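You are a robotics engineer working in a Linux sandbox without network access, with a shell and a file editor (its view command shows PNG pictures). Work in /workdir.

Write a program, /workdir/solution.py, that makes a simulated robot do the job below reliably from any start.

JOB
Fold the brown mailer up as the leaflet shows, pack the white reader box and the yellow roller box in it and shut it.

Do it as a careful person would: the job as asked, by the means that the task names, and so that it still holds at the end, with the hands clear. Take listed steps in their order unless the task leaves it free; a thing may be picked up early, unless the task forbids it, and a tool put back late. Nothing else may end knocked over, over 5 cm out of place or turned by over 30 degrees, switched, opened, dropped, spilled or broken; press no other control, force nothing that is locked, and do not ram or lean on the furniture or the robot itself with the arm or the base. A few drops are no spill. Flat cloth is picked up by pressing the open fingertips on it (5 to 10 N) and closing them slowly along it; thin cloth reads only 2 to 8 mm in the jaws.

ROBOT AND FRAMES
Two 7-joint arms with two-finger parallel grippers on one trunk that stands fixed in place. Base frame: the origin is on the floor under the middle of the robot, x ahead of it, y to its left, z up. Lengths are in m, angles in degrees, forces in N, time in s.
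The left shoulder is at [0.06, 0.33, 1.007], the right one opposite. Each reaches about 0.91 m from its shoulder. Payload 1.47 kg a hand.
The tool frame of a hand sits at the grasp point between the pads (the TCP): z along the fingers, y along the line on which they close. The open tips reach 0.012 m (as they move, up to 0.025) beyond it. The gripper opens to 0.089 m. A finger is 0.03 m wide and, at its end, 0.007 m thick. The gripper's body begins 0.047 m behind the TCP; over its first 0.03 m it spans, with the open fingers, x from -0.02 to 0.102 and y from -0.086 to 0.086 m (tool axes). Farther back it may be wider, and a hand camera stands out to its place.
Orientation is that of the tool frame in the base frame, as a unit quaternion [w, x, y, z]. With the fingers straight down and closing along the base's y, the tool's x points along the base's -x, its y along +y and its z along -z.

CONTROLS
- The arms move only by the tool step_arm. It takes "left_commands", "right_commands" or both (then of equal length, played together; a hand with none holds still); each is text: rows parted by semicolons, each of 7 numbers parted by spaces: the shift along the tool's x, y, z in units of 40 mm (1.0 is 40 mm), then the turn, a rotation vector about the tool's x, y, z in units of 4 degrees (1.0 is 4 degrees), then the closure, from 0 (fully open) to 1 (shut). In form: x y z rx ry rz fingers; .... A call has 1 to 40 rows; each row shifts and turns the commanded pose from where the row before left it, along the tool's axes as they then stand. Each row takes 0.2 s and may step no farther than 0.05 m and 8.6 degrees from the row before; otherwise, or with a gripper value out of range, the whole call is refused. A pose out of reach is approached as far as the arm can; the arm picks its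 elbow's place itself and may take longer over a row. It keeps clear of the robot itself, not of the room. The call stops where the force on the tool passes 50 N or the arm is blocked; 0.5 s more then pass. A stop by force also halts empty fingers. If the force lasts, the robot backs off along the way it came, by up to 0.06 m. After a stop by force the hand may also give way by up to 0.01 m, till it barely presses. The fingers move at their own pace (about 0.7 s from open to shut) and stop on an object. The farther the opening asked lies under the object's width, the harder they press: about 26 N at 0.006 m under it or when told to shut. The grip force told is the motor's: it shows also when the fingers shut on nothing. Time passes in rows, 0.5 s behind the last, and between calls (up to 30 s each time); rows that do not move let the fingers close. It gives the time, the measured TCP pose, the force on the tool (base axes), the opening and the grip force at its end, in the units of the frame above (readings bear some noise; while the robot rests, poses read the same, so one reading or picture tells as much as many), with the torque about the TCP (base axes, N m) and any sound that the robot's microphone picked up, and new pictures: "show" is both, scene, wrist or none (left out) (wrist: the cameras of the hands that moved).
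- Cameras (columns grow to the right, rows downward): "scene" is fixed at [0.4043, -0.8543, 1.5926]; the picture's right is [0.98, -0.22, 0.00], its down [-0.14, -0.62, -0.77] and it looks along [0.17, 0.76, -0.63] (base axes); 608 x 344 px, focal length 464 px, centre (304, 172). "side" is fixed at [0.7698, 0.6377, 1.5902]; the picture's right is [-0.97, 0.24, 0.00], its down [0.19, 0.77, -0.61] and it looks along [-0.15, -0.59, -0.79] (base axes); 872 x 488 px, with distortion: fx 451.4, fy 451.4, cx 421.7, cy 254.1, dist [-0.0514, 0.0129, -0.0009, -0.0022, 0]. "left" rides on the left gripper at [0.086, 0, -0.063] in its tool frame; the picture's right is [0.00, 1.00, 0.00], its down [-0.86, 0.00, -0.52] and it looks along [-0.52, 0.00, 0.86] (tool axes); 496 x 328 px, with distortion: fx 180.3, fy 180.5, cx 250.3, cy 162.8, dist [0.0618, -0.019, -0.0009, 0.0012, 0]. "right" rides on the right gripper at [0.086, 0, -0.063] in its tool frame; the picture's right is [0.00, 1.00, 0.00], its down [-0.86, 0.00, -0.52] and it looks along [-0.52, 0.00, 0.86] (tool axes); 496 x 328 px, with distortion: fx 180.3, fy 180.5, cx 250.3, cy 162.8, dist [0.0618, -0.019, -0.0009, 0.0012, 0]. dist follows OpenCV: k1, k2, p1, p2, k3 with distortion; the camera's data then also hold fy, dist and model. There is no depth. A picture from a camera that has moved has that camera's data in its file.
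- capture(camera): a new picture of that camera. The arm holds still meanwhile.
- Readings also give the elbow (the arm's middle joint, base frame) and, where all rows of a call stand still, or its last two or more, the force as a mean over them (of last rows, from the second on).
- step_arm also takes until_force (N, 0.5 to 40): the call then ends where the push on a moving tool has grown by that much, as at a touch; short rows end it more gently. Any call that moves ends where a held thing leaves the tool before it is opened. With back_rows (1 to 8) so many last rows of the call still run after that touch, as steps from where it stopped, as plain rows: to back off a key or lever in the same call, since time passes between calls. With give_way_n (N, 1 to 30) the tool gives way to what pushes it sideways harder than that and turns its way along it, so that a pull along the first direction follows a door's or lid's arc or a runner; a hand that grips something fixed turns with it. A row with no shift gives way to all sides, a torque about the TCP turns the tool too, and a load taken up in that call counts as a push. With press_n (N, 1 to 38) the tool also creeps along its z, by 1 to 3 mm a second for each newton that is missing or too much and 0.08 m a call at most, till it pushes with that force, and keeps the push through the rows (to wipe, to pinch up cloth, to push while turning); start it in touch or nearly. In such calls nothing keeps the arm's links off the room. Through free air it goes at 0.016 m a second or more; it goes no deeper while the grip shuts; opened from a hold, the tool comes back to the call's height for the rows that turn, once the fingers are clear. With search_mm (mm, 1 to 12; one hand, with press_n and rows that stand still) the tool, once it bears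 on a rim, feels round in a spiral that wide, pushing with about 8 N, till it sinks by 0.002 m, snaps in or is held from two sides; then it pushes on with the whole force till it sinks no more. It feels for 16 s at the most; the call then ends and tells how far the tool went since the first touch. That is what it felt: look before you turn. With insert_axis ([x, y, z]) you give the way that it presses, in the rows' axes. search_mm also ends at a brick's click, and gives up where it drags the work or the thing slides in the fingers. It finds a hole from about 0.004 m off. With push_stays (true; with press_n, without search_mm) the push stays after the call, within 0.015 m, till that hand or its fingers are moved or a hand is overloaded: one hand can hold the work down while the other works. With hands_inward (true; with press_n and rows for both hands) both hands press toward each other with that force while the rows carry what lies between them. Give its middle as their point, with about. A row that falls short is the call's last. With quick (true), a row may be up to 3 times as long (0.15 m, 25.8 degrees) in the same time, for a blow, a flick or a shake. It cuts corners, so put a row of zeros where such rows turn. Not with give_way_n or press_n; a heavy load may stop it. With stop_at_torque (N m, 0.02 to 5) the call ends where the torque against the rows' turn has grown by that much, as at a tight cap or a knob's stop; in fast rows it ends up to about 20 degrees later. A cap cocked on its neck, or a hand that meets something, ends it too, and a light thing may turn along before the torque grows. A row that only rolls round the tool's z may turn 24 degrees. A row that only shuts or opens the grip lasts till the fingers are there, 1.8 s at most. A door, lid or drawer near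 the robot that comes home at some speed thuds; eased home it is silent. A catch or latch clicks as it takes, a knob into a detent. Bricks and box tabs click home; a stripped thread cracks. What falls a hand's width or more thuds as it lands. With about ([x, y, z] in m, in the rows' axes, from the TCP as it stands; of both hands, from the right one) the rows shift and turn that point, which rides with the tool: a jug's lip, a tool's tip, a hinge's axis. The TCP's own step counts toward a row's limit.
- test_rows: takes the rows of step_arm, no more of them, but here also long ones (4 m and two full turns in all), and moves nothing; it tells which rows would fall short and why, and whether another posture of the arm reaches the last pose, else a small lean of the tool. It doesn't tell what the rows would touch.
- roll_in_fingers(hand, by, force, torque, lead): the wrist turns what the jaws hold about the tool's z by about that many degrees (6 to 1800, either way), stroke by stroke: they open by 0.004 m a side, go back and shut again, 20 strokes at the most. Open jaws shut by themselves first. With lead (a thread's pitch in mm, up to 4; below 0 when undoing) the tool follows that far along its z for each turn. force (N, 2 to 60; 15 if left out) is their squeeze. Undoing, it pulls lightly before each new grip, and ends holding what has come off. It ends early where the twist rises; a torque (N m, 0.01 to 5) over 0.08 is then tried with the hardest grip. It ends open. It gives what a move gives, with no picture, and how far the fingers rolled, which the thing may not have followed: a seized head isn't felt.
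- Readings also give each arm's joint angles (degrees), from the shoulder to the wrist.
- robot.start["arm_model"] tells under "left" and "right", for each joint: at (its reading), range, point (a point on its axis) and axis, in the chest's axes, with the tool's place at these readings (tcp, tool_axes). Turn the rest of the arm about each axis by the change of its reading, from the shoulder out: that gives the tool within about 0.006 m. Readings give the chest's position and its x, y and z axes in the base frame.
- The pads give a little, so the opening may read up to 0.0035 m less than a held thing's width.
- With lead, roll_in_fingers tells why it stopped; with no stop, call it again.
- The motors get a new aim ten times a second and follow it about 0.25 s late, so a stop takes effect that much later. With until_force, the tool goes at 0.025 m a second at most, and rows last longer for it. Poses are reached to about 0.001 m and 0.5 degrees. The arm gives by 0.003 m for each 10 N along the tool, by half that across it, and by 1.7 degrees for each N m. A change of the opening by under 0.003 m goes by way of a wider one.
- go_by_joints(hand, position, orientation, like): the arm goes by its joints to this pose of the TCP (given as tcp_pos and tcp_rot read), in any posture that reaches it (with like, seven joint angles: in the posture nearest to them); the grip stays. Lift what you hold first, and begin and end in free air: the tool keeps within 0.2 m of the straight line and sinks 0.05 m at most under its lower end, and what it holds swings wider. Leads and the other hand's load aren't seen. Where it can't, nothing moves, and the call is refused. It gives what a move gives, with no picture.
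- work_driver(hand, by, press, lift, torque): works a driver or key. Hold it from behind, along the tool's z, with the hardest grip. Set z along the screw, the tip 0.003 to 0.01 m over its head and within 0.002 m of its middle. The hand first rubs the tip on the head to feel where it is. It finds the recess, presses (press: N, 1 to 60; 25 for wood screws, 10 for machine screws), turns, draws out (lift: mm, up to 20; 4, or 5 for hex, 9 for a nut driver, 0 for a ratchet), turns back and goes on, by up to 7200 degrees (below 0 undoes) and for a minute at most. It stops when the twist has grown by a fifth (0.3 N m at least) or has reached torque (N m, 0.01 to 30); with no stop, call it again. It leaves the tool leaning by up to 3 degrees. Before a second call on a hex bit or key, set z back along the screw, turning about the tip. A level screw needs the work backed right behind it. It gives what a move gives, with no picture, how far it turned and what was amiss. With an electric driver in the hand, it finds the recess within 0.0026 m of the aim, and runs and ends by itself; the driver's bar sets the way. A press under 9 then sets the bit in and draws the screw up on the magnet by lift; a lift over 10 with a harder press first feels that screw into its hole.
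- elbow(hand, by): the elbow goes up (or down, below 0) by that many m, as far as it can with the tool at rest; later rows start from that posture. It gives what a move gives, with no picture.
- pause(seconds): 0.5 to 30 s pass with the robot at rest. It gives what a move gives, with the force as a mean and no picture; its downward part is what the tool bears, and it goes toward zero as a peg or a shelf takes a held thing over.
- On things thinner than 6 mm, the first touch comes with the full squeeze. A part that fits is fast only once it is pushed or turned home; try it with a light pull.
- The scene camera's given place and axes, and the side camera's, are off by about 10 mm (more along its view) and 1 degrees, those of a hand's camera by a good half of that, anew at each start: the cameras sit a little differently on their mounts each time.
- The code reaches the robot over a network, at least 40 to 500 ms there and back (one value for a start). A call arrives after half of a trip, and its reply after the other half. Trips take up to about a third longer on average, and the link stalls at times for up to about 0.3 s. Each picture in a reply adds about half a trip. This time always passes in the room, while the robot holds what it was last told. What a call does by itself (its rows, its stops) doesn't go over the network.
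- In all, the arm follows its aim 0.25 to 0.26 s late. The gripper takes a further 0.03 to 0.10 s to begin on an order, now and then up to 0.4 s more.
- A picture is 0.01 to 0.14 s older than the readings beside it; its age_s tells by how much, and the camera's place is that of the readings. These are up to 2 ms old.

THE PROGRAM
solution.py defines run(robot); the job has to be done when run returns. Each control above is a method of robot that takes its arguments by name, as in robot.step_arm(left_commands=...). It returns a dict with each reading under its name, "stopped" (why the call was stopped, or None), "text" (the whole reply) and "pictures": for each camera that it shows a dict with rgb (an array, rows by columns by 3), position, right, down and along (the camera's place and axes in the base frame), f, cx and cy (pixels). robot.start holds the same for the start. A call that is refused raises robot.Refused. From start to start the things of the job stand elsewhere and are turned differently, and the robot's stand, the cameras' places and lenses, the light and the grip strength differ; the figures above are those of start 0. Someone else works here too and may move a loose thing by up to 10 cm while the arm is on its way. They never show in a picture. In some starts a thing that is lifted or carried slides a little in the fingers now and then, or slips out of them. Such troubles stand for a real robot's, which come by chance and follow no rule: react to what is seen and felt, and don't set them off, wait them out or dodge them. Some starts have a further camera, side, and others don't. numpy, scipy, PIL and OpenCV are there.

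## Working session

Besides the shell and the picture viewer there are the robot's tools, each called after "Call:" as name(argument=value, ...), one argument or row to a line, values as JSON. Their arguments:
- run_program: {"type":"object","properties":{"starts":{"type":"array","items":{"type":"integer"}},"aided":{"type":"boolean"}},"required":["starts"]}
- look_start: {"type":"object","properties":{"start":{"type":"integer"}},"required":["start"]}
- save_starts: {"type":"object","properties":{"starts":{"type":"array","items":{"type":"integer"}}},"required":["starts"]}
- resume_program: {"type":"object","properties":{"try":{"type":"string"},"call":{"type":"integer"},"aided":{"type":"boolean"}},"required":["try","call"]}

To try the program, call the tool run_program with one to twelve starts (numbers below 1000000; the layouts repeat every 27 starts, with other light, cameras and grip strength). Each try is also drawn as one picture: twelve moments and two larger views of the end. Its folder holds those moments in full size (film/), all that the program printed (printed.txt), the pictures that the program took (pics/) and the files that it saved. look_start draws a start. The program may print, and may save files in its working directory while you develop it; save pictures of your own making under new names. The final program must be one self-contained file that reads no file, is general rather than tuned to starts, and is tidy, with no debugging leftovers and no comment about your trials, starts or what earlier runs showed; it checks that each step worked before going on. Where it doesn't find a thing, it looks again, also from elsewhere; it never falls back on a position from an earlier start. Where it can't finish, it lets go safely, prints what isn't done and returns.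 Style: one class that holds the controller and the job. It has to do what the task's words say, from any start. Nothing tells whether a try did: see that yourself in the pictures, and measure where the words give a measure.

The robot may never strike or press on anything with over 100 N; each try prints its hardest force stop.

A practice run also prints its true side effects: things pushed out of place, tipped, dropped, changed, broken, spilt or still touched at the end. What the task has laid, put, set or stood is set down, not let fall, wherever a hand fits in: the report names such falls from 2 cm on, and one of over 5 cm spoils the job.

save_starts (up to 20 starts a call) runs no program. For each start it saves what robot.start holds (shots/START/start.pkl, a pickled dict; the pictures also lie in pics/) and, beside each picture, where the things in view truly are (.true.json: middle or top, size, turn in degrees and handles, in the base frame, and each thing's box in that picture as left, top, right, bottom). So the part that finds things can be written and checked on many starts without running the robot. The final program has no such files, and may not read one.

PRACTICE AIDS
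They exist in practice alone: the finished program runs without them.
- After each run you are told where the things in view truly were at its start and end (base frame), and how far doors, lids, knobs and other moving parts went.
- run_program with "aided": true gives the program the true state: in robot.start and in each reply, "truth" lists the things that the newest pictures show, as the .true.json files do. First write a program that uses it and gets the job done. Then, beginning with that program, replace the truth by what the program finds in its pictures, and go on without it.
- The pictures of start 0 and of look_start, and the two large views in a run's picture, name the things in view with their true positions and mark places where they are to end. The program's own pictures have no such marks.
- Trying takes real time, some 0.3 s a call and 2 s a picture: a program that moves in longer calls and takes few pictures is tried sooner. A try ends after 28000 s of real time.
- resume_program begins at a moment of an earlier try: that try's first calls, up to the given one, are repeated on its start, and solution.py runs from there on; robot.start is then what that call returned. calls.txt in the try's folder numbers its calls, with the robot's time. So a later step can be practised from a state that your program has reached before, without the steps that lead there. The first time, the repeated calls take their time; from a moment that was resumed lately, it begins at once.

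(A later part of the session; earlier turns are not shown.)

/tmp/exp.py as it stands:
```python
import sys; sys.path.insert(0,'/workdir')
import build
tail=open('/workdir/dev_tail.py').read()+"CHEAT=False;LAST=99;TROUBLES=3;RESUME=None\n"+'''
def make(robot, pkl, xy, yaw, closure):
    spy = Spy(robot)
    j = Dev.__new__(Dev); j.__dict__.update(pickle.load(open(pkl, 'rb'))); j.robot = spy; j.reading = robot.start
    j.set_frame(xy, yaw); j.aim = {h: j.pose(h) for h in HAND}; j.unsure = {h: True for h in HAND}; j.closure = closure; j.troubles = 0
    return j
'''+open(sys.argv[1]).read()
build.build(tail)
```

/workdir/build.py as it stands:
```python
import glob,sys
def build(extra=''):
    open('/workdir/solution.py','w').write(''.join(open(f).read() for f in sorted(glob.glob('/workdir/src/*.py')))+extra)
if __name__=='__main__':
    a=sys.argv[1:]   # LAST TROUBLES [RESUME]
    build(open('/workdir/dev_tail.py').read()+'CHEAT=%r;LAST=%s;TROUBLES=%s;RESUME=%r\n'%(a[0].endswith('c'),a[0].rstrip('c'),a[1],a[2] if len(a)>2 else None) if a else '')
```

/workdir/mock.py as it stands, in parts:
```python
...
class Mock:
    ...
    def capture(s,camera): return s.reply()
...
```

```bash
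cd /workdir; cat src/05_model.py; cat dev_tail.py; ls runs/*/log.txt | tail -20
```

```text
def blank_panels():
    """Each panel of the flat blank: its parent, a point of its crease, the way out from it, and its outline.

    The base has no parent; its angle tells how far it has tipped up about the back crease."""
    def both(half):
        return half + [(-u, v) for u, v in reversed(half)]

    panels = {
        'base': (None, (0, WALL_V), (0, -1), both([(SIDE_U, -WALL_V), (SIDE_U, WALL_V)])),
        'front wall': ('base', (0, -WALL_V), (0, -1), both(
            [(EAR_U, -WALL_V), (EAR_U, -116.7), (11, -116.7), (9.5, -111.2), (5.5, -107.2)])),
        'back wall': ('base', (0, WALL_V), (0, 1), both([(EAR_U, WALL_V), (EAR_U, 117.3)])),
        'lid': ('back wall', (0, 117.3), (0, 1), both([(WING_U, 117.3), (WING_U, 227)])),
        'tuck flap': ('lid', (0, 227), (0, 1), both([(82, 227), (82, 259), (79, 270), (71, 278), (60, 281)])),
    }
    ear = [(EAR_U, 59.5), (147, 59.5), (147, 99), (122, 114), (EAR_U, 115)]
    wing = [(WING_U, 121), (110, 131), (128, 148), (139, 167), (139, 203), (WING_U, 221)]
    inner = [(166.2, 53.5), (224.5, 51), (224.5, 41), (227, 40), (227, 20), (224.5, 19)]
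    for side, hand in HAND.items():
        half = {
            'front ear': ('front wall', EAR_U, [(u, -v) for u, v in ear]),
            'back ear': ('back wall', EAR_U, ear),
            'lid wing': ('lid', WING_U, wing),
            'outer wall': ('base', SIDE_U, [(SIDE_U, -57.5), (159.3, -57.5), (159.3, 57.5), (SIDE_U, 57.5)]),
            'wall top': (hand + ' outer wall', 159.3, [(159.3, -57.5), (166.2, -53.5), (166.2, 53.5), (159.3, 57.5)]),
            'inner wall': (hand + ' wall top', 166.2, inner + [(u, -v) for u, v in reversed(inner)]),
        }
        for name, (parent, crease, outline) in half.items():
            panels[hand + ' ' + name] = (parent, (side * crease, 0), (side, 0), [(side * u, v) for u, v in outline])
    return panels


def rim_points(outline, spacing=4):
    """Points along a closed outline in the card's middle plane, and the outline's direction at each."""
    points, tangents = [], []
    for start, end in zip(np.array(outline, float), np.roll(outline, -1, axis=0)):
        length = np.linalg.norm(end - start)
        count = int(np.ceil(length / spacing))
        points += [start + (end - start) * (index + 0.5) / count for index in range(count)]
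        tangents += [(end - start) / length] * count
    return np.c_[points, np.full(len(points), CARD / 2)], np.c_[tangents, np.zeros(len(points))]


PANELS = blank_panels()
RIMS = {name: rim_points(panel[3]) for name, panel in PANELS.items()}
RIM_ENDS = np.cumsum([len(points) for points, _ in RIMS.values()])[:-1]


# ---- development harness
import pickle, json, os, sys, time
np.set_printoptions(suppress=True, precision=1, linewidth=200)
class Quit(BaseException): pass
class Spy:
    def __init__(s, r): s.r = r; s.Refused = r.Refused; s.start = r.start; s.T = {}; s.new = {}
    def __getattr__(s, n):
        def f(**k):
            rep = getattr(s.r, n)(**k); t = rep.get('truth')
            if t is not None:
                for x in (t['things'] if isinstance(t, dict) else t): s.T[x['name']] = s.new[x['name']] = x
            return rep
        return f
LOG = open('log.txt', 'w'); RAW = open('raw.txt', 'w')
def log(*a): print(*a, file=LOG, flush=True)
def short(n): return ''.join(w[0] for w in n.split()) if ' ' in n else n
class Dev(MailerJob):
    q = 0
    def where(s):
        f = sys._getframe(2)
        while f.f_code.co_name in ('move', 'push', 'press', 'settle', 'park', 'ready', 'check', 'carry', 'note', 'swing', 'strokes'): f = f.f_back
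        return '%s:%d' % (f.f_code.co_name, f.f_lineno)
    def true(s): return {n[13:]: x['now'] for n, x in s.robot.new.items() if 'now' in x and n.startswith('brown mailer')}
    def note(s, r):
        super().note(r); w = s.where()
        ex = [l[:170] for l in r['text'].split('\n') if 'reach' in l or l.startswith('heard') or 'stopped' in l]
        log('%6.1f' % r['clock'], w, *[f'{HAND[h][0].upper()} {s.tip(h)} {s.opening(h):.0f} F{s.force(h)}' for h in HAND],
            'G%.0f,%.0f' % (r['right_grip_force'], r['left_grip_force']), ' '.join('%s%.0f' % (short(n), a) for n, a in s.true().items() if abs(a) > .5), *['\n   !! ' + e for e in ex])
        s.robot.new.clear(); print(r['clock'], w, r['text'], file=RAW, flush=True)
    def fit(s, *a, **k):
        r = super().fit(*a, **k); s.q = max(s.q, r[1]); return r
    def look(s, *f):
        w = s.where(); s.robot.new.clear(); before = s.state()
        moved = False; s.q = 0
        try: moved = super().look(*f); return moved
        except RuntimeError:
            if not (CHEAT and s.robot.new): raise
            return False
        finally:
            m = s.robot.new.get('brown mailer'); T = s.true()
            e = 'no truth (%.1f %.1f %.1f)' % (*s.origin[:2], s.yaw) if m is None else 'err %s %.1f at %.0f %.0f %.1f tilt %s' % ((s.axes.T @ (s.origin - np.array(m['centre']) * 1000))[:2], wrap(s.yaw - m['yaw']), *s.origin[:2], s.yaw, m['tilt'])
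            log('  LOOK', w, 'q%.2f' % s.q, e, ' '.join('%s%s%.0f/%s' % ('*' * (n in f), short(n), a, '%.0f' % T[n] if n in T else '') for n, a in s.angle.items() if n in f or (abs(a - T[n]) > 2 if n in T else False)))
            pickle.dump((before, s.state(), T, m, f, s.mount, s.reading['clock']), open('look_%05.1f.pkl' % s.reading['clock'], 'wb'))
            if CHEAT:
                if m is not None and m['tilt'] < 2 and (np.abs(s.origin[:2] - np.array(m['centre'][:2]) * 1000).max() > 3 or abs(wrap(s.yaw - m['yaw'])) > 1.6):
                    s.set_frame(np.array(m['centre'][:2]) * 1000, m['yaw']); log('   CHEAT pose')
                if m is not None and abs(s.angle['base'] - m['tilt']) > 4: s.angle['base'] = m['tilt']
                for n in T:
                    if abs(s.angle[n] - T[n]) > 6: s.angle[n] = T[n]
    def find_box(s, n, v):
        b = super().find_box(n, v); t = s.robot.T.get(n, {}); log('  BOX', n, b, t.get('centre'), t.get('yaw')); return b
    def choose_grasp(s, b):
        r = super().choose_grasp(b); log('  GRASP', r); return r
    def plan_route(s, b, e):
        r = super().plan_route(b, e); log('  ROUTE', e, r[0], r[-1], len(r)); pickle.dump((b, e, r, s.state(), s.mount), open('route.pkl', 'wb')); return r
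    def attempt(s, what, *a):
        i = [x[0] for x in s.stages()].index(what)
        if i < s.first: return True
        if i > LAST: raise Quit
        log('== STAGE', i, what, s.reading['clock'])
        pickle.dump({k: v for k, v in s.__dict__.items() if k not in ('robot', 'reading')} | dict(first=i), open('stage%d.pkl' % i, 'wb'))
        return super().attempt(what, *a)
    def let_go(s):
        log('== TROUBLE', repr(sys.exc_info()[1])); s.troubles += 1
        if s.troubles > TROUBLES: raise Quit
        super().let_go()
def run(robot):
    spy = Spy(robot)
    if RESUME:
        j = Dev.__new__(Dev); j.__dict__.update(pickle.load(open(RESUME, 'rb'))); j.robot = spy; j.reading = robot.start
        if getattr(j, 'fresh', 0): j.aim = {h: j.pose(h) for h in HAND}; MailerJob.let_go(j)
    else:
        j = Dev(spy); j.first = 0
    j.troubles = 0
    try: j.run()
    except Quit: print('quit at', j.reading['clock'])
runs/082_start3009/log.txt
runs/082_start3010/log.txt
runs/082_start3011/log.txt
runs/085_start3005/log.txt
runs/086_start3005/log.txt
runs/087_start3005/log.txt
runs/088_start3005/log.txt
runs/089_start3005/log.txt
runs/090_start3005/log.txt
runs/091_start3005/log.txt
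runs/092_start3005/log.txt
runs/093_start3005/log.txt
runs/094_start3003/log.txt
runs/094_start3005/log.txt
runs/094_start3008/log.txt
runs/094_start3010/log.txt
runs/094_start3011/log.txt
runs/095_start3011/log.txt
runs/096_start3011/log.txt
runs/098_start3012/log.txt
```

```bash
cd /workdir; for d in runs/082_start30*; do echo $d; awk '/== STAGE 3/{s=3} /== STAGE 4/{s=4} /== STAGE 8/{s=8} /== STAGE 9/{s=9} /== STAGE 10/{s=10} {if(match($0,/ lid-?[0-9]+/) && s>=3 && s<10){v=substr($0,RSTART+4,RLENGTH-4); if(v!=p||s!=ps)printf "%s:%s ", s, v; p=v;ps=s}} END{print ""}' $d/log.txt; done; sed -n '/== STAGE 3/,/== STAGE 4/p' runs/082_start3009/log.txt | cut -c1-200; python build.py 9 0
```

```text
runs/082_start3002
3:2 3:1 4:1 8:-2 
runs/082_start3003
3:2 3:1 4:1 
runs/082_start3005
3:2 3:1 4:1 8:-2 8:-1 9:-1 
runs/082_start3006
3:2 3:1 4:1 
runs/082_start3007
3:2 3:1 4:1 
runs/082_start3008
3:2 3:1 4:1 
runs/082_start3009
3:2 4:1 
runs/082_start3010
3:2 3:1 4:1 8:-2 
runs/082_start3011
3:2 4:1 
== STAGE 3 fold up the back wall 115.0
 116.2 fold_back_wall:1073 R [ 52.6 -60.8  18.5] 3 F[-1.6  1.   1.6] L [-200.3  -31.2  210.1] 89 F[ 0.3 -0.4 -0.8] G25,0 fw75 rfe-3 bw18 lfe-3
 118.6 hold_flat:954 R [ 52.5 -60.8  18.5] 3 F[ 0.3 -1.5  3.2] L [-204.7    0.1    7.6] 71 F[ 0.  -0.3 -0.3] G24,0 fw75 rfe-3 lfe-3
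 120.8 hold_flat:955 R [ 52.5 -60.8  18.5] 3 F[-1.2  0.7  2.3] L [-204.8   -0.3    3.3] 76 F[ 1.7 -3.4 24.3] G25,11 fw75 rfe-3 lfe-3
 122.3 release:938 R [ 52.9 -60.   17.6] 31 F[ 0.3 -0.2  1.1] L [-204.8   -0.4    3.3] 76 F[ 0.7 -3.2 25.7] G0,12 fw72 rfe-3 lfe-3
 123.7 release:944 R [ 52.6 -83.1  99.5] 31 F[0.7 0.9 0.3] L [-204.8   -0.4    3.3] 76 F[ 1.4 -3.4 24.9] G0,11 fw72 lfe-3 rfe-3 llw1
 125.3 release:945 R [200.1 -28.2 209.7] 31 F[-0.2  1.7  0.7] L [-204.8   -0.4    3.3] 76 F[ 0.5 -3.3 25. ] G0,12 lfe-3 llw1 fw72 bw18 rfe-3
  LOOK fold_back_wall:1078 q0.88 err [1.3 0.4] -0.1 at 491 49 -90.1 tilt 0 
 129.3 fold_back_wall:1079 R [200.4 -30.2 209.7] 31 F[ 1.3 -0.6 -1.1] L [-206.    -0.2    3.3] 76 F[ 1.7 -2.8 25.2] G0,12 lfe-3 llw1 fw72 bw18 rfe-3
 132.6 fold_back_wall:1081 R [ 75.8 229.3  34. ] 0 F[0.3 0.  0. ] L [-206.    -0.2    3.3] 76 F[ 0.6 -3.5 24.3] G22,12 lfe-3
 137.0 fold_back_wall:1081 R [61.1 20.5 41. ] 0 F[-0.6  3.1 10.5] L [-206.    -0.1    3.2] 76 F[ 0.6 -3.1 24.6] G23,12 rbe-3 bw139 lbe-4 lid2 lfe-3 rfe-3
 141.1 fold_back_wall:1081 R [200.4 130.1 171.4] 0 F[ 1.   0.1 -0.8] L [-206.    -0.1    3.1] 76 F[ 0.4 -3.  24.9] G22,12 lfe-3 lbe-1 llw1 rbe-1 fw71
 143.3 fold_back_wall:1087 R [230.6 -30.1 210.5] 0 F[ 0.5  0.  -1. ] L [-206.     0.     3.1] 76 F[ 1.4 -4.2 24.3] G23,12 lfe-3 lbe-1 llw1 fw71 bw67 rfe-3
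 147.6 fold_back_wall:1088 R [200.2 -29.7 210.1] 0 F[-0.2 -0.1 -1.4] L [-206.    -0.1    3.1] 76 F[ 0.3 -3.5 24.1] G23,12 lfe-3 lbe-1 llw1 fw71 bw67 rfe-3
 149.0 release:938 R [199.9 -29.3 210. ] 0 F[-0.2 -0.2 -0.7] L [-206.8   -1.     5.6] 89 F[ 0.1  0.  -0.2] G23,0 lfe-3 lbe-1 llw1 fw71 bw66 rfe-3
 150.4 release:944 R [199.8 -29.2 210. ] 0 F[-0.1 -0.4 -0.4] L [-205.1   -1.5   90.8] 89 F[ 1.1 -0.4 -0.4] G23,0 lfe-3 lbe-1 llw1 rfe-3 fw71 bw66
 151.7 release:945 R [199.8 -29.2 210. ] 0 F[-1.  -0.3  0.1] L [-199.7  -29.5  208.1] 89 F[-0.2  0.6 -0.8] G22,0 llw1 lfe-3 rfe-3 lbe-1 rbe-1
  LOOK fold_back_wall:1090 q0.95 err [ 0.7 -0.2] -0.2 at 491 49 -90.2 tilt 0 *bw67/
== STAGE 4 fold in the right ears 151.7
```

Call:
run_program(
  starts=[3012],
  aided=true,
)

```text
start 3012: the program ran to its end; ended at 110 s after 65 calls; force stops 0; side effects: spares front is still touched; picture: runs/099_start3012/film.png
truly, at the start (base frame, m): brown mailer middle [0.482, 0.138, 0.741], turned -88.0 degrees; white reader box middle [0.618, -0.132, 0.749], turned -2.0 degrees; brown mailer inside top [0.486, 0.138, 0.743], turned -88.0 degrees; yellow roller box middle [0.704, 0.342, 0.749], turned -111.0 degrees; brown mailer right inner wall middle [0.49, -0.058, 0.741], turned to 0.0 degrees (shut 90.0, open 0.0); brown mailer right wall top middle [0.489, -0.025, 0.741], turned to 0.0 degrees (shut 90.0, open 0.0); brown mailer right outer wall middle [0.487, 0.009, 0.741], turned to -0.0 degrees (shut 90.0, open 0.0); brown mailer right front ear middle [0.401, 0.015, 0.741], turned to -0.0 degrees (shut 90.0, open 0.0); blue battery middle [0.489, -0.214, 0.749], turned -124.0 degrees; brown mailer right back ear middle [0.573, 0.022, 0.741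], turned to 0.0 degrees (shut 90.0, open 0.0); green display box middle [0.381, -0.211, 0.749], turned -63.0 degrees; brown mailer left front ear middle [0.391, 0.254, 0.741], turned to -0.0 degrees (shut 90.0, open 0.0); brown mailer left outer wall middle [0.476, 0.267, 0.741], turned to -0.0 degrees (shut 90.0, open 0.0); brown mailer left wall top middle [0.475, 0.301, 0.741], turned to 0.0 degrees (shut 90.0, open 0.0); brown mailer left inner wall middle [0.473, 0.334, 0.741], turned to 0.0 degrees (shut 90.0, open 0.0); brown mailer front wall middle [0.395, 0.134, 0.741], turned to 0.0 degrees (shut 90.0, open 0.0)
truly, at the end (base frame, m): brown mailer middle [0.46, 0.068, 0.742], turned -90.0 degrees; white reader box middle [0.618, -0.132, 0.749], turned -2.0 degrees; brown mailer inside top [0.464, 0.068, 0.743], turned -90.0 degrees; yellow roller box middle [0.704, 0.342, 0.749], turned -111.0 degrees; brown mailer front wall middle [0.398, 0.068, 0.771], turned to 80.3 degrees (shut 90.0, open 0.0); brown mailer right front ear middle [0.397, -0.051, 0.77], turned to -2.6 degrees (shut 90.0, open 0.0); brown mailer right outer wall middle [0.459, -0.061, 0.742], turned to 0.2 degrees (shut 90.0, open 0.0); brown mailer right wall top middle [0.459, -0.095, 0.742], turned to 0.0 degrees (shut 90.0, open 0.0); brown mailer back wall middle [0.546, 0.068, 0.748], turned to 12.6 degrees (shut 90.0, open 0.0); brown mailer left front ear middle [0.398, 0.188, 0.77], turned to -2.6 degrees (shut 90.0, open 0.0); brown mailer right inner wall middle [0.459, -0.128, 0.742], turned to 0.0 degrees (shut 90.0, open 0.0); brown mailer right back ear middle [0.544, -0.052, 0.748], turned to 0.1 degrees (shut 90.0, open 0.0); brown mailer left outer wall middle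 [0.461, 0.197, 0.742], turned to 0.4 degrees (shut 90.0, open 0.0); brown mailer left inner wall middle [0.461, 0.264, 0.742], turned to -0.0 degrees (shut 90.0, open 0.0); brown mailer left wall top middle [0.461, 0.231, 0.742], turned to 0.0 degrees (shut 90.0, open 0.0); brown mailer left back ear middle [0.546, 0.188, 0.748], turned to 0.3 degrees (shut 90.0, open 0.0)
truly, parts that move: brown mailer right inner wall turns from 90 (shut) to 0 (open) degrees: 0 at the start, 0 to 0 on the way, 0 at the end; brown mailer right wall top turns from 90 (shut) to 0 (open) degrees: 0 at the start, 0 to 0 on the way, 0 at the end; brown mailer right outer wall turns from 90 (shut) to 0 (open) degrees: -0 at the start, -0 to 0.2 on the way, 0.2 at the end; brown mailer right front ear turns from 90 (shut) to 0 (open) degrees: -0 at the start, -13.2 to -0 on the way, -2.6 at the end; brown mailer right back ear turns from 90 (shut) to 0 (open) degrees: 0 at the start, 0 to 0.1 on the way, 0.1 at the end; brown mailer left front ear turns from 90 (shut) to 0 (open) degrees: -0 at the start, -13.2 to -0 on the way, -2.6 at the end; brown mailer left outer wall turns from 90 (shut) to 0 (open) degrees: -0 at the start, -0 to 0.5 on the way, 0.4 at the end; brown mailer left wall top turns from 90 (shut) to 0 (open) degrees: 0 at the start, 0 to 0 on the way, 0 at the end
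Trying to start the back crease: the back wall stands at only 13 degrees
quit at 109.8
```

```bash
cd /workdir; sed -n '/== STAGE 1/,$p' runs/099_start3012/log.txt | cut -c1-190; echo; sed -n '/== STAGE 2/,/== STAGE 3/p' runs/082_start3009/log.txt | cut -c1-190; sed -n 55,85p runs/097_start3012/calls.txt | tr '\n' ';'
```

```text
== STAGE 1 fold up the front wall 47.9
  51.8 fold_front_wall:1012 R [148.6 134.4 148.8] 0 F[-1.1 -0.2  0.2] L [-201.5  -30.9  208.1] 0 F[-0.1 -0.3  0. ] G21,19 
  52.6 fold_front_wall:1012 R [148.9 134.5 148.8] 0 F[ 0.2 -0.8  0.3] L [-200.3  -30.3  210.2] 0 F[-0.3 -0.2 -0.5] G21,20 
  54.2 fold_front_wall:1013 R [197.8 -30.8 208.8] 0 F[-0.9 -0.6 -0.3] L [-200.4  -30.2  210.3] 0 F[ 0.6 -0.7 -0.1] G20,19 
  55.1 fold_front_wall:1013 R [199.7 -30.  210.5] 0 F[-0.5 -0.3 -0.1] L [-200.4  -30.3  210.2] 0 F[ 0.3  0.6 -0.3] G21,19 
  57.0 fold_front_wall:1014 R [  60.4 -128.6  127.8] 0 F[-0.5  1.  -0.9] L [-15.   25.8 132. ] 89 F[ 0.   0.3 -1. ] G20,0 
  LOOK fold_front_wall:1016 q0.95 err [ 0.9 -1.2] -0.1 at 449 71 -90.1 tilt 0 *fw-1/0
  59.6 hold_flat:954 R [  60.3 -127.5  128.1] 0 F[-0.5 -0.2  0.4] L [-13.   25.8  14.5] 89 F[0.3 0.  0.8] G21,0 
  61.8 hold_flat:955 R [  60.4 -128.1  128.3] 0 F[-0.4 -0.4 -0.3] L [-13.5  25.6   6.9] 89 F[-1.7 -2.  37.3] G20,1 
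  63.0 hold_flat:955 R [  60.4 -128.   128.2] 0 F[ 0.6 -0.5 -0.1] L [-14.7  25.5   6.8] 90 F[-2.3  3.1 38. ] G20,1 
  LOOK fold_front_wall:1020 q0.95 err [ 2.7 -1.7] -0.1 at 448 69 -90.1 tilt 0 rwt2/0 lfe2/0
  65.3 lift_front_edge:995 R [  36.3 -137.9    0.3] 0 F[-0.1  0.2  0.8] L [-16.5  26.    6.8] 90 F[-2.5  2.7 37.2] G21,1 
  66.1 lift_front_edge:996 R [  36.7 -136.8    0.5] 0 F[ 0.5 -0.6  0.6] L [-16.5  26.    6.8] 90 F[-2.7  2.8 36.2] G20,2 
  68.1 lift_front_edge:997 R [  36.6 -130.4    0.6] 0 F[  1.  -14.4   5.3] L [-16.5  26.    6.8] 90 F[-2.8  4.2 35.9] G19,1 
  71.9 lift_front_edge:1001 R [  34.7 -105.1   50.4] 0 F[  5.8 -12.    8.8] L [-16.5  26.1   6.8] 90 F[-2.3  4.3 36.8] G19,2 fw53
  72.8 lift_front_edge:1001 R [  34.5 -109.8   60.8] 0 F[-0.2  0.4 -0.7] L [-16.5  26.1   6.8] 90 F[-2.7  3.5 37.9] G20,2 fw22
  74.5 lift_front_edge:1003 R [  34.  -160.4   90.6] 0 F[-0.5  0.4  0.4] L [-16.6  26.1   6.8] 90 F[-3.3  3.7 37. ] G20,2 fw22
  LOOK fold_front_wall:1025 q0.94 err [ 1.7 -1.4] 0.1 at 449 70 -89.9 tilt 0 *fw21/22 lfe3/0
  79.2 fold_front_wall:1028 R [ 79.  -29.1  29.4] 0 F[ 1.8 -8.1  7.9] L [-15.5  25.9   6.7] 90 F[-2.3  3.2 36.5] G19,1 fw142 lfe-13 rfe-13
  81.1 fold_front_wall:1028 R [ 79.9 -92.   81.4] 0 F[-0.3 -0.3 -0.1] L [-15.6  25.8   6.7] 90 F[-3.   1.9 36.1] G20,2 rfe-3 fw72 lfe-3
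  82.7 fold_front_wall:1032 R [197.9 -32.1 212.1] 0 F[-0.6 -0.5 -0.5] L [-15.6  25.8   6.7] 90 F[-3.6  3.5 37. ] G20,2 fw71 lfe-3 rfe-3
  85.2 fold_front_wall:1032 R [199.6 -29.8 210.6] 0 F[-0.4 -0.2  0.5] L [-15.6  25.8   6.8] 90 F[-2.8  2.6 37.8] G21,1 fw71 lfe-3 rfe-3
  LOOK fold_front_wall:1033 q0.95 err [1.8 0.6] -0.1 at 451 70 -90.1 tilt 0 *fw71/71 lfe3/-3
== STAGE 2 start the back crease 85.2
  86.6 start_back_crease:1046 R [199.6 -30.8 210.5] 0 F[ 0.2 -0.1  0.4] L [-19.7   9.6  14.1] 89 F[0.2 0.3 0.2] G20,0 fw71 lfe-3 rfe-3
  88.8 hold_flat:954 R [199.6 -30.7 210.4] 0 F[0.7 0.6 0. ] L [-29.7  93.8  10.6] 89 F[-0.1 -0.2 -0.4] G21,0 fw71 lfe-3
  91.0 hold_flat:955 R [199.6 -31.3 210.7] 0 F[ 0.5  0.1 -0.1] L [-29.1  94.3   6.5] 89 F[-1.2 -4.6 29.3] G20,1 fw71 lfe-3
  91.8 hold_front_wall:967 R [199.9 -29.5 209.6] 0 F[ 0.9 -1.3  0.1] L [-29.1  94.3   6.5] 89 F[-2.9 -5.2 29.5] G20,1 fw71 lfe-3
  LOOK hold_front_wall:968 q0.97 err [1.8 0.2] -0.0 at 450 70 -90.0 tilt 0 lfe3/-3
  96.2 hold_front_wall:970 R [ 50.2 -61.   18.7] 2 F[-0.4  1.   0. ] L [-28.9  94.7   6.5] 89 F[-2.3 -5.2 29.9] G22,1 fw75 lfe-3 rfe-3
  99.9 start_back_crease:1052 R [ 49.1  -2.9 117. ] 6 F[ 3.1 -6.4  3.4] L [-28.9  94.9   6.6] 89 F[-2.1 -3.9 30.2] G24,1 bw41 fw78 lid2 rfe-3 llw1
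 101.3 start_back_crease:1053 R [ 49.  -47.9  72.5] 4 F[-0.1 -4.3  1.4] L [-29.   95.    6.6] 89 F[-2.  -3.8 29. ] G23,1 bw12 fw84 lid1 rfe-3 llw1
 102.8 release:944 R [ 50.5 -44.2  71.5] 3 F[ 0.7 -0.3 -1.1] L [-28.5  91.5  87. ] 89 F[-0.2 -0.4 -0.1] G22,0 fw78 rfe-3 bw12 llw1 lfe-3
 105.0 release:945 R [ 50.5 -44.1  71.5] 3 F[-0.6  0.5  0.4] L [-200.8  -26.4  213.9] 89 F[ 0.8 -0.2  0.4] G23,0 fw77 rfe-3 lfe-3 bw12
 107.2 start_back_crease:1055 R [ 51.4 -55.1  47.8] 3 F[0.2 0.8 0.4] L [-200.7  -26.6  213.6] 89 F[1.  0.1 0.1] G22,0 fw80 rfe-3 bw12 lfe-3 
   !! stopped in row 5 (right hand): the force on the tool changed by as much as was asked; the commanded pose now lies on the row's line, as far along as the tool got
 109.8 start_back_crease:1057 R [ 52.2 -54.9  47.8] 3 F[ 1.  -0.3 -0.4] L [-200.1  -30.1  210.2] 89 F[ 0.4 -0.4  0.3] G22,0 fw80 rfe-3 bw13 lfe-3
  LOOK start_back_crease:1058 q0.92 err [-0.3  0.1] -0.2 at 460 68 -90.2 tilt 0 *bw13/13 lfe-0/-3
== TROUBLE RuntimeError('the back wall stands at only 13 degrees')

== STAGE 2 start the back crease 90.6
  91.9 start_back_crease:1046 R [198.9 -29.6 210.1] 0 F[0.2 1.1 0.6] L [-19.9   9.3  11. ] 89 F[ 0.3 -0.2 -0.6] G23,0 fw72 lfe-3 rfe-3
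  94.1 hold_flat:954 R [199.  -29.7 210.1] 0 F[ 0.1 -0.8  0.3] L [-30.   92.9  11.7] 89 F[-0.6  0.2 -0.2] G23,0 fw72 lfe-3
  96.3 hold_flat:955 R [199.2 -30.5 210.6] 0 F[ 0.4 -0.1 -0.7] L [-29.2  93.    6.6] 89 F[-2.8 -5.9 30. ] G23,0 fw72 lfe-3
  97.0 hold_front_wall:967 R [200.1 -29.1 209.6] 0 F[0.1 0.  0.6] L [-29.1  93.    6.6] 89 F[-1.4 -5.3 30.6] G23,1 fw72 lfe-3
  LOOK hold_front_wall:968 q0.98 err [ 1.2 -0.4] -0.0 at 491 48 -90.0 tilt 0 
 101.1 hold_front_wall:970 R [ 51.1 -60.7  18.4] 3 F[ 1.7 -1.8  1.9] L [-28.8  93.5   6.6] 89 F[-2.  -4.9 29.7] G25,1 fw75 lfe-3 rfe-3
 104.7 start_back_crease:1052 R [ 51.  -1. 115.] 3 F[ 2.3 -2.5 -1.5] L [-28.7  93.7   6.9] 89 F[-2.  -5.6 29.5] G25,1 bw54 fw48 rfe-3 lid2 llw1
 106.1 start_back_crease:1053 R [ 51.  -44.7  70. ] 3 F[ 3.1 -0.6  1. ] L [-28.9  93.7   6.6] 89 F[-2.3 -4.6 29.9] G25,1 bw26 fw62 rfe-3 lid1 llw1
 107.5 release:944 R [ 50.3 -43.7  69.1] 3 F[-0.1 -0.3 -0.7] L [-30.1  93.1  84.2] 89 F[-0.2 -0.2  0.2] G25,0 fw63 rfe-3 bw25 llw1 lfe-3
 109.6 release:945 R [ 50.5 -43.8  69.1] 3 F[-0.6  0.9 -0.4] L [-199.6  -29.   210.2] 89 F[ 0.3  1.  -0.3] G25,0 fw63 rfe-3 lfe-3 bw25
 112.4 start_back_crease:1055 R [ 50.2 -60.5  18.5] 3 F[-1.1  0.2  1.6] L [-199.3  -28.7  210.1] 89 F[ 0.4 -0.8  0.2] G25,0 fw75 rfe-3 bw18 lfe-3
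 115.0 start_back_crease:1057 R [ 50.3 -60.8  18.5] 3 F[1.4 0.1 4.1] L [-199.9  -29.7  210.1] 89 F[ 0.2 -0.2  0.3] G25,0 fw75 rfe-3 bw18 lfe-3
  LOOK start_back_crease:1058 q0.84 err [ 0.2 -0.1] -0.3 at 491 50 -90.3 tilt 0 *bw19/18
== STAGE 3 fold up the back wall 115.0
55 94.9 s step_arm;56 95.8 s go_by_joints;57 95.9 s capture;58 96.0 s capture;59 99.9 s step_arm;60 103.5 s step_arm;61 105.1 s step_arm;62 107.2 s step_arm;63 109.4 s step_arm;64 113.1 s step_arm;65 115.7 s go_by_joints;66 115.8 s capture;67 115.9 s capture;68 117.1 s go_by_joints;69 119.5 s step_arm;70 121.7 s step_arm;71 123.1 s step_arm;72 125.3 s step_arm;73 126.9 s step_arm;74 127.0 s capture;75 127.2 s capture;76 131.2 s go_by_joints;77 134.6 s step_arm;78 139.0 s step_arm;79 143.0 s step_arm;80 145.2 s step_arm;81 149.7 s go_by_joints;82 151.1 s step_arm;83 152.5 s step_arm;84 153.9 s step_arm;85 154.0 s capture;
```

```bash
cd /workdir; python - <<'E'
from PIL import Image, ImageDraw
import glob
fs=sorted(glob.glob('runs/097_start3012/pics/*.png'))
fs=[f for f in fs if 55<=int(f.split('/')[-1][:3])<=189 and 'right' in f]
print(len(fs))
W=Image.new('RGB',(496*4,328*4))
for k,f in enumerate(fs[:16]):
    i=Image.open(f).convert('RGB'); ImageDraw.Draw(i).text((5,5),f.split('/')[-1],fill=(255,0,0)); W.paste(i,(k%4*496,k//4*328))
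W.save('/tmp/v.png')
E
```

```text
18
```

View /tmp/v.png

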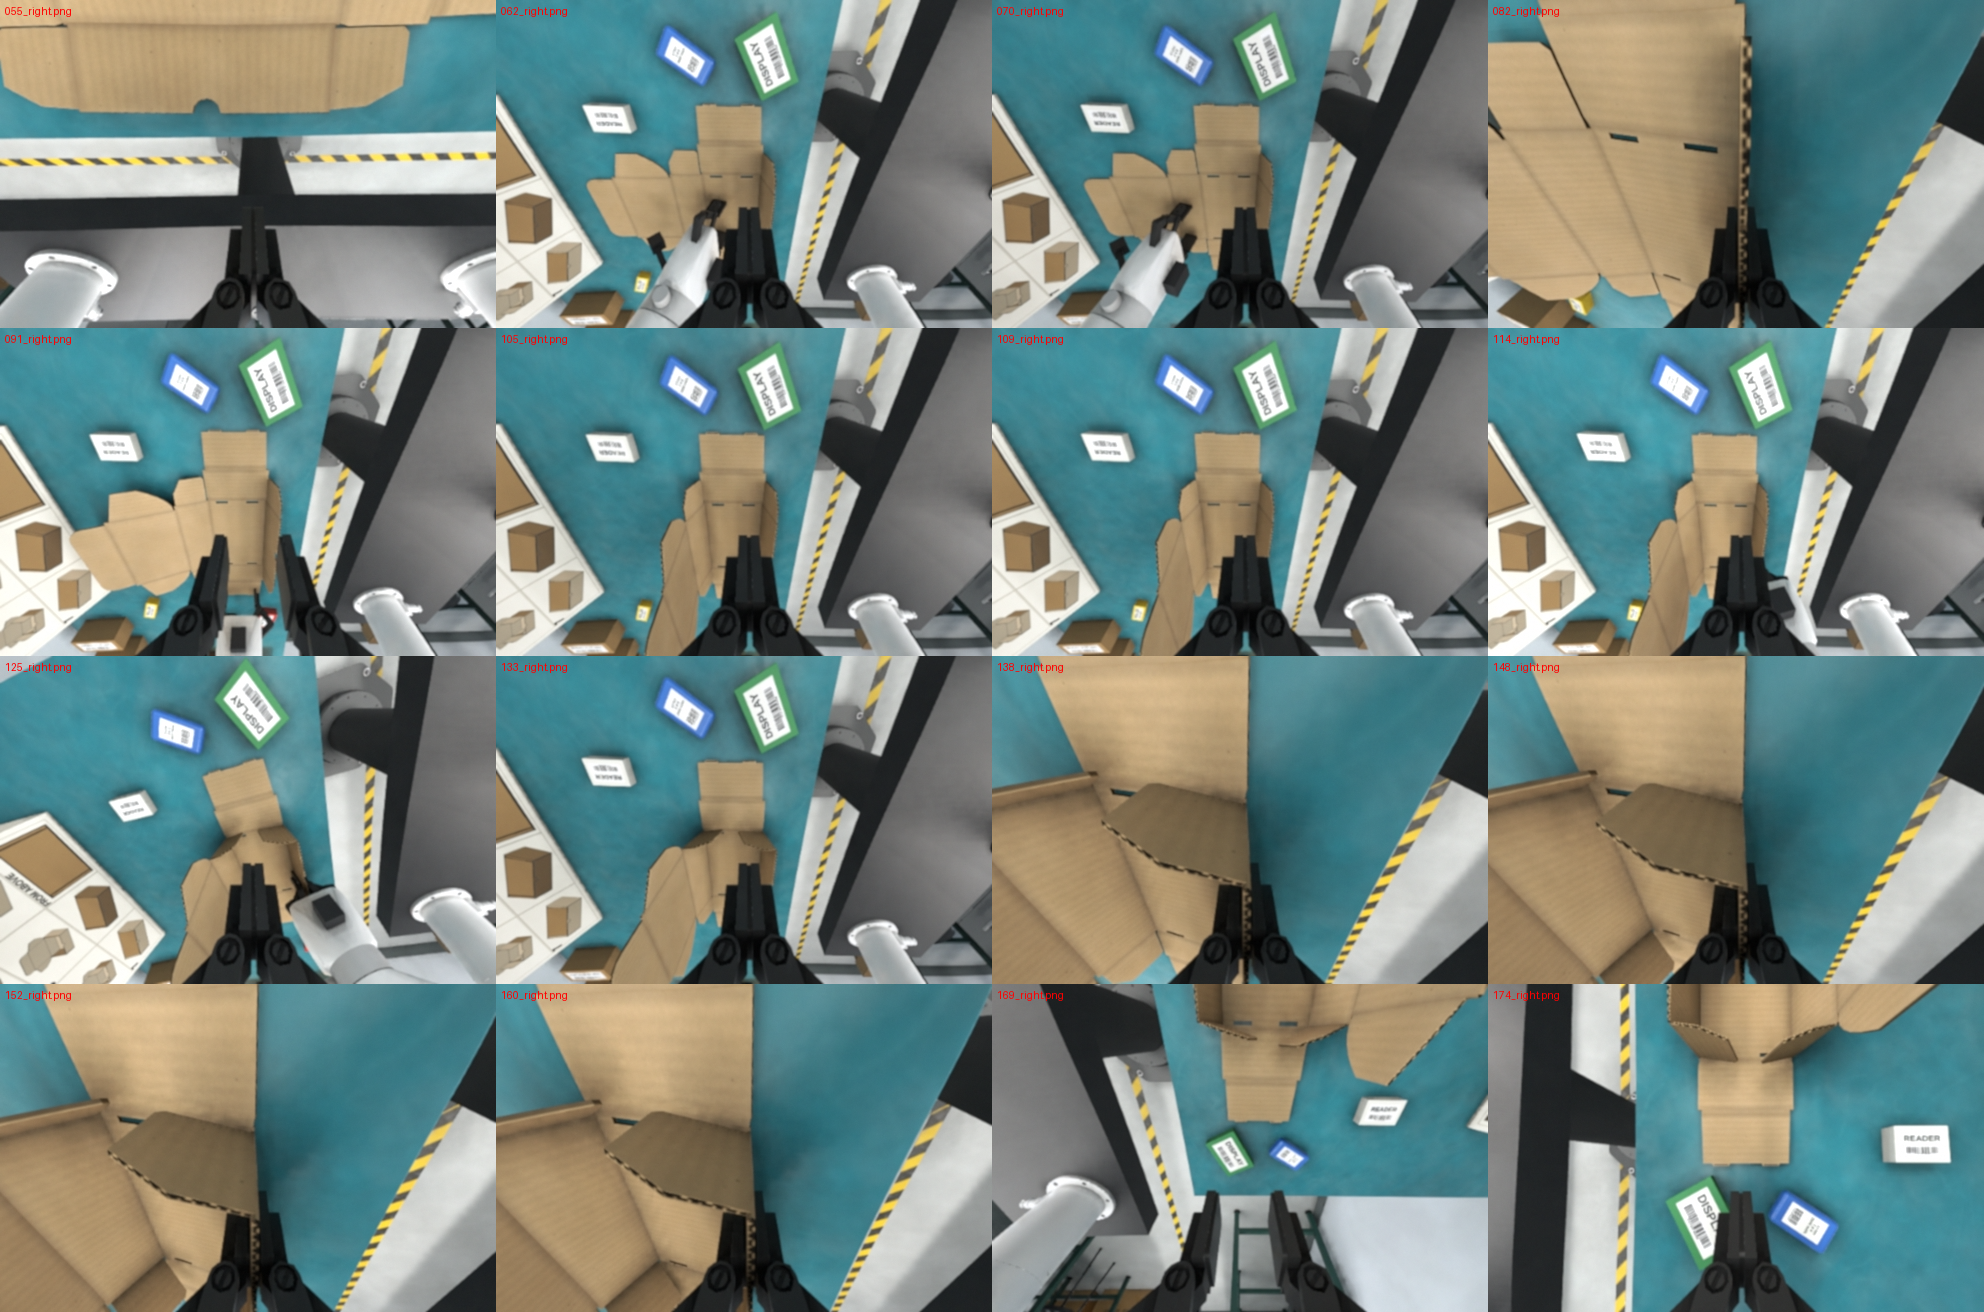

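```bash
cd /workdir; cat > /tmp/peek2.py <<'E'
def run(robot):
    print([l for l in robot.start['text'].split('\n') if 'stopped' in l or 'force' in l or 'pos' in l])
    seen={}
    for c in ('scene','side','left','right'):
        try:
            t=robot.capture(camera=c).get('truth')
            for x in (t['things'] if isinstance(t, dict) else t or []): seen[x['name']]=x
        except Exception as e: print(c,e)
    print({n[13:]:round(x['now'],1) for n,x in seen.items() if 'now' in x and n.startswith('brown mailer')})
    m=seen.get('brown mailer'); print(m and (m['centre'],m['yaw'],m['tilt']))
E
python /tmp/exp.py /tmp/peek2.py; sed -n 84,175p runs/097_start3012/calls.txt | sed 's/ s step_arm//' | tr '\n' ';'
```

```text
84 153.9;85 154.0 s capture;86 154.2 s capture;87 156.1 s go_by_joints;88 156.9 s go_by_joints;89 157.0 s capture;90 157.2 s capture;91 161.5;92 163.4;93 163.5 s capture;94 163.6 s capture;95 168.0;96 171.6;97 175.0;98 179.2;99 182.1;100 184.8;101 188.2;102 188.3 s capture;103 188.5 s capture;104 190.4;105 192.1;106 193.9;107 195.2 s go_by_joints;108 197.1 s go_by_joints;109 197.2 s capture;110 197.4 s capture;111 201.3;112 203.2;113 203.3 s capture;114 203.4 s capture;115 205.8;116 208.7;117 210.7;118 212.9;119 215.7;120 217.8;121 219.3;122 219.4 s capture;123 219.5 s capture;124 224.5 s go_by_joints;125 226.2;126 226.3 s capture;127 226.5 s capture;128 228.6;129 230.0;130 232.8;131 235.6;132 238.2;133 238.3 s capture;134 238.5 s capture;135 240.3;136 241.9;137 243.5;138 247.9 s go_by_joints;139 249.6;140 253.9 s go_by_joints;141 254.0 s capture;142 254.1 s capture;143 258.0;144 259.6;145 259.7 s capture;146 259.9 s capture;147 261.9;148 263.4;149 266.1;150 268.9;151 271.5;152 271.6 s capture;153 271.8 s capture;154 273.6;155 275.5 s go_by_joints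;156 277.8;157 279.4;158 279.5 s capture;159 279.7 s capture;160 282.5;161 283.3;162 284.1;163 284.9;164 286.2;165 287.9;166 289.6;167 291.2;168 293.0;169 294.1;170 295.0;171 295.8;172 296.6;173 298.0;174 299.4;175 301.2;
```

Call:
resume_program(
  try="097_start3012",
  call=86,
  aided=true,
)

```text
start 3012: the program ran to its end; ended at 155 s after 4 calls; force stops 0; side effects: none; picture: runs/100_start3012/film.png
truly, at the start (base frame, m): brown mailer middle [0.482, 0.138, 0.741], turned -88.0 degrees; white reader box middle [0.618, -0.132, 0.749], turned -2.0 degrees; brown mailer inside top [0.486, 0.138, 0.743], turned -88.0 degrees; yellow roller box middle [0.704, 0.342, 0.749], turned -111.0 degrees; brown mailer right inner wall middle [0.49, -0.058, 0.741], turned to 0.0 degrees (shut 90.0, open 0.0); brown mailer right wall top middle [0.489, -0.025, 0.741], turned to 0.0 degrees (shut 90.0, open 0.0); brown mailer right outer wall middle [0.487, 0.009, 0.741], turned to -0.0 degrees (shut 90.0, open 0.0); brown mailer right front ear middle [0.401, 0.015, 0.741], turned to -0.0 degrees (shut 90.0, open 0.0); blue battery middle [0.489, -0.214, 0.749], turned -124.0 degrees; brown mailer right back ear middle [0.573, 0.022, 0.741], turned to 0.0 degrees (shut 90.0, open 0.0); green display box middle [0.381, -0.211, 0.749], turned -63.0 degrees; brown mailer left front ear middle [0.391, 0.254, 0.741], turned to -0.0 degrees (shut 90.0, open 0.0); brown mailer left outer wall middle [0.476, 0.267, 0.741], turned to -0.0 degrees (shut 90.0, open 0.0); brown mailer left wall top middle [0.475, 0.301, 0.741], turned to 0.0 degrees (shut 90.0, open 0.0); brown mailer left inner wall middle [0.473, 0.334, 0.741], turned to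 0.0 degrees (shut 90.0, open 0.0); brown mailer front wall middle [0.395, 0.134, 0.741], turned to 0.0 degrees (shut 90.0, open 0.0)
truly, at the end (base frame, m): brown mailer middle [0.44, 0.073, 0.741], turned -91.0 degrees; white reader box middle [0.618, -0.132, 0.749], turned -2.0 degrees; brown mailer inside top [0.444, 0.073, 0.743], turned -91.0 degrees; yellow roller box middle [0.704, 0.342, 0.749], turned -111.0 degrees; brown mailer left lid wing middle [0.515, 0.181, 0.855], turned to 0.7 degrees (shut 90.0, open 0.0); brown mailer right lid wing middle [0.511, -0.037, 0.855], turned to 1.1 degrees (shut 90.0, open 0.0); brown mailer left front ear middle [0.376, 0.194, 0.769], turned to -0.5 degrees (shut 90.0, open 0.0); brown mailer left inner wall middle [0.444, 0.269, 0.741], turned to 0.1 degrees (shut 90.0, open 0.0); brown mailer right front ear middle [0.372, -0.045, 0.769], turned to -0.6 degrees (shut 90.0, open 0.0); brown mailer left wall top middle [0.443, 0.236, 0.742], turned to -0.1 degrees (shut 90.0, open 0.0); brown mailer tuck flap middle [0.509, 0.072, 0.936], turned to 0.0 degrees (shut 90.0, open 0.0); brown mailer left back ear middle [0.509, 0.192, 0.769], turned to -0.8 degrees (shut 90.0, open 0.0); brown mailer left outer wall middle [0.442, 0.202, 0.742], turned to 0.0 degrees (shut 90.0, open 0.0); brown mailer right inner wall middle [0.437, -0.123, 0.742], turned to -0.0 degrees (shut 90.0, open 0.0); brown mailer right wall top middle [0.437, -0.09, 0.742], turned to 0.0 degrees (shut 90.0, open 0.0); brown mailer right back ear middle [0.505, -0.048, 0.769], turned to -0.8 degrees (shut 90.0, open 0.0)
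truly, parts that move: brown mailer right inner wall turns from 90 (shut) to 0 (open) degrees: 0 at the start, 0 to 0 on the way, -0 at the end; brown mailer right wall top turns from 90 (shut) to 0 (open) degrees: 0 at the start, 0 to 0 on the way, 0 at the end; brown mailer right outer wall turns from 90 (shut) to 0 (open) degrees: -0 at the start, -0 to 0.3 on the way, 0 at the end; brown mailer right front ear turns from 90 (shut) to 0 (open) degrees: -0 at the start, -10.2 to -0 on the way, -0.6 at the end; brown mailer right back ear turns from 90 (shut) to 0 (open) degrees: 0 at the start, -4.7 to 0.1 on the way, -0.8 at the end; brown mailer left front ear turns from 90 (shut) to 0 (open) degrees: -0 at the start, -10.2 to -0 on the way, -0.5 at the end; brown mailer left outer wall turns from 90 (shut) to 0 (open) degrees: -0 at the start, -1.2 to 0.5 on the way, 0 at the end; brown mailer left wall top turns from 90 (shut) to 0 (open) degrees: 0 at the start, -0.2 to 0.5 on the way, -0.1 at the end
[]
{'left lid wing': 0.7, 'right lid wing': 1.1, 'left front ear': -0.5, 'left inner wall': 0.1, 'right front ear': -0.6, 'left wall top': -0.1, 'tuck flap': 0.0, 'left back ear': -0.8, 'left outer wall': 0.0, 'right inner wall': -0.0, 'right wall top': 0.0, 'right back ear': -0.8}
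([0.44, 0.073, 0.741], -91.0, 0)
```

Call:
resume_program(
  try="097_start3012",
  call=77,
  aided=true,
)

```text
start 3012: the program ran to its end; ended at 135 s after 4 calls; force stops 0; side effects: spares left inner is still touched; picture: runs/101_start3012/film.png
truly, at the start (base frame, m): brown mailer middle [0.482, 0.138, 0.741], turned -88.0 degrees; white reader box middle [0.618, -0.132, 0.749], turned -2.0 degrees; brown mailer inside top [0.486, 0.138, 0.743], turned -88.0 degrees; yellow roller box middle [0.704, 0.342, 0.749], turned -111.0 degrees; brown mailer right inner wall middle [0.49, -0.058, 0.741], turned to 0.0 degrees (shut 90.0, open 0.0); brown mailer right wall top middle [0.489, -0.025, 0.741], turned to 0.0 degrees (shut 90.0, open 0.0); brown mailer right outer wall middle [0.487, 0.009, 0.741], turned to -0.0 degrees (shut 90.0, open 0.0); brown mailer right front ear middle [0.401, 0.015, 0.741], turned to -0.0 degrees (shut 90.0, open 0.0); blue battery middle [0.489, -0.214, 0.749], turned -124.0 degrees; brown mailer right back ear middle [0.573, 0.022, 0.741], turned to 0.0 degrees (shut 90.0, open 0.0); green display box middle [0.381, -0.211, 0.749], turned -63.0 degrees; brown mailer left front ear middle [0.391, 0.254, 0.741], turned to -0.0 degrees (shut 90.0, open 0.0); brown mailer left outer wall middle [0.476, 0.267, 0.741], turned to -0.0 degrees (shut 90.0, open 0.0); brown mailer left wall top middle [0.475, 0.301, 0.741], turned to 0.0 degrees (shut 90.0, open 0.0); brown mailer left inner wall middle [0.473, 0.334, 0.741], turned to 0.0 degrees (shut 90.0, open 0.0); brown mailer front wall middle [0.395, 0.134, 0.741], turned to 0.0 degrees (shut 90.0, open 0.0)
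truly, at the end (base frame, m): brown mailer middle [0.44, 0.073, 0.742], turned -91.0 degrees; white reader box middle [0.618, -0.132, 0.749], turned -2.0 degrees; brown mailer inside top [0.444, 0.073, 0.743], turned -91.0 degrees; yellow roller box middle [0.704, 0.342, 0.749], turned -111.0 degrees; brown mailer left inner wall middle [0.444, 0.269, 0.741], turned to 0.1 degrees (shut 90.0, open 0.0); brown mailer left wall top middle [0.443, 0.236, 0.741], turned to -0.1 degrees (shut 90.0, open 0.0); brown mailer right lid wing middle [0.605, -0.039, 0.78], turned to 0.2 degrees (shut 90.0, open 0.0); brown mailer left outer wall middle [0.443, 0.202, 0.742], turned to -0.0 degrees (shut 90.0, open 0.0); brown mailer tuck flap middle [0.684, 0.069, 0.807], turned to -0.0 degrees (shut 90.0, open 0.0); brown mailer left front ear middle [0.376, 0.194, 0.769], turned to -0.6 degrees (shut 90.0, open 0.0); brown mailer lid middle [0.606, 0.071, 0.78], turned to -0.0 degrees (shut 90.0, open 0.0); brown mailer left back ear middle [0.526, 0.192, 0.751], turned to 0.3 degrees (shut 90.0, open 0.0); red keypad box middle [0.375, 0.412, 0.749], turned -101.0 degrees; brown mailer right back ear middle [0.523, -0.048, 0.751], turned to 0.1 degrees (shut 90.0, open 0.0); spare printer module middle [0.486, 0.434, 0.756], turned -91.0 degrees; brown mailer back wall middle [0.526, 0.072, 0.752], turned to 19.2 degrees (shut 90.0, open 0.0)
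truly, parts that move: brown mailer right inner wall turns from 90 (shut) to 0 (open) degrees: 0 at the start, 0 to 0 on the way, -0 at the end; brown mailer right wall top turns from 90 (shut) to 0 (open) degrees: 0 at the start, 0 to 0 on the way, -0 at the end; brown mailer right outer wall turns from 90 (shut) to 0 (open) degrees: -0 at the start, -0 to 0.3 on the way, 0.2 at the end; brown mailer right front ear turns from 90 (shut) to 0 (open) degrees: -0 at the start, -10.2 to -0 on the way, -0.6 at the end; brown mailer right back ear turns from 90 (shut) to 0 (open) degrees: 0 at the start, 0 to 0.1 on the way, 0.1 at the end; brown mailer left front ear turns from 90 (shut) to 0 (open) degrees: -0 at the start, -10.2 to -0 on the way, -0.6 at the end; brown mailer left outer wall turns from 90 (shut) to 0 (open) degrees: -0 at the start, -1.2 to 0.5 on the way, -0 at the end; brown mailer left wall top turns from 90 (shut) to 0 (open) degrees: 0 at the start, -0.1 to 0.5 on the way, -0.1 at the end
['left_tcp_pos: [0.4444, 0.2801, 0.7606]', 'left_force: [-2.8, -2.8, 23.9]', 'left_grip_force: 11.6', 'right_tcp_pos: [0.6674, -0.0275, 0.7879]', 'right_force: [-0.3, 0.0, 0.3]', 'right_grip_force: 20.6', 'chest position: [-0.0004, -0.0002, 1.007]']
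{'left inner wall': 0.1, 'left wall top': -0.1, 'right lid wing': 0.2, 'left outer wall': -0.0, 'tuck flap': -0.0, 'left front ear': -0.6, 'lid': -0.0, 'left back ear': 0.3, 'right back ear': 0.1, 'back wall': 19.2}
([0.44, 0.073, 0.742], -91.0, 0)
```

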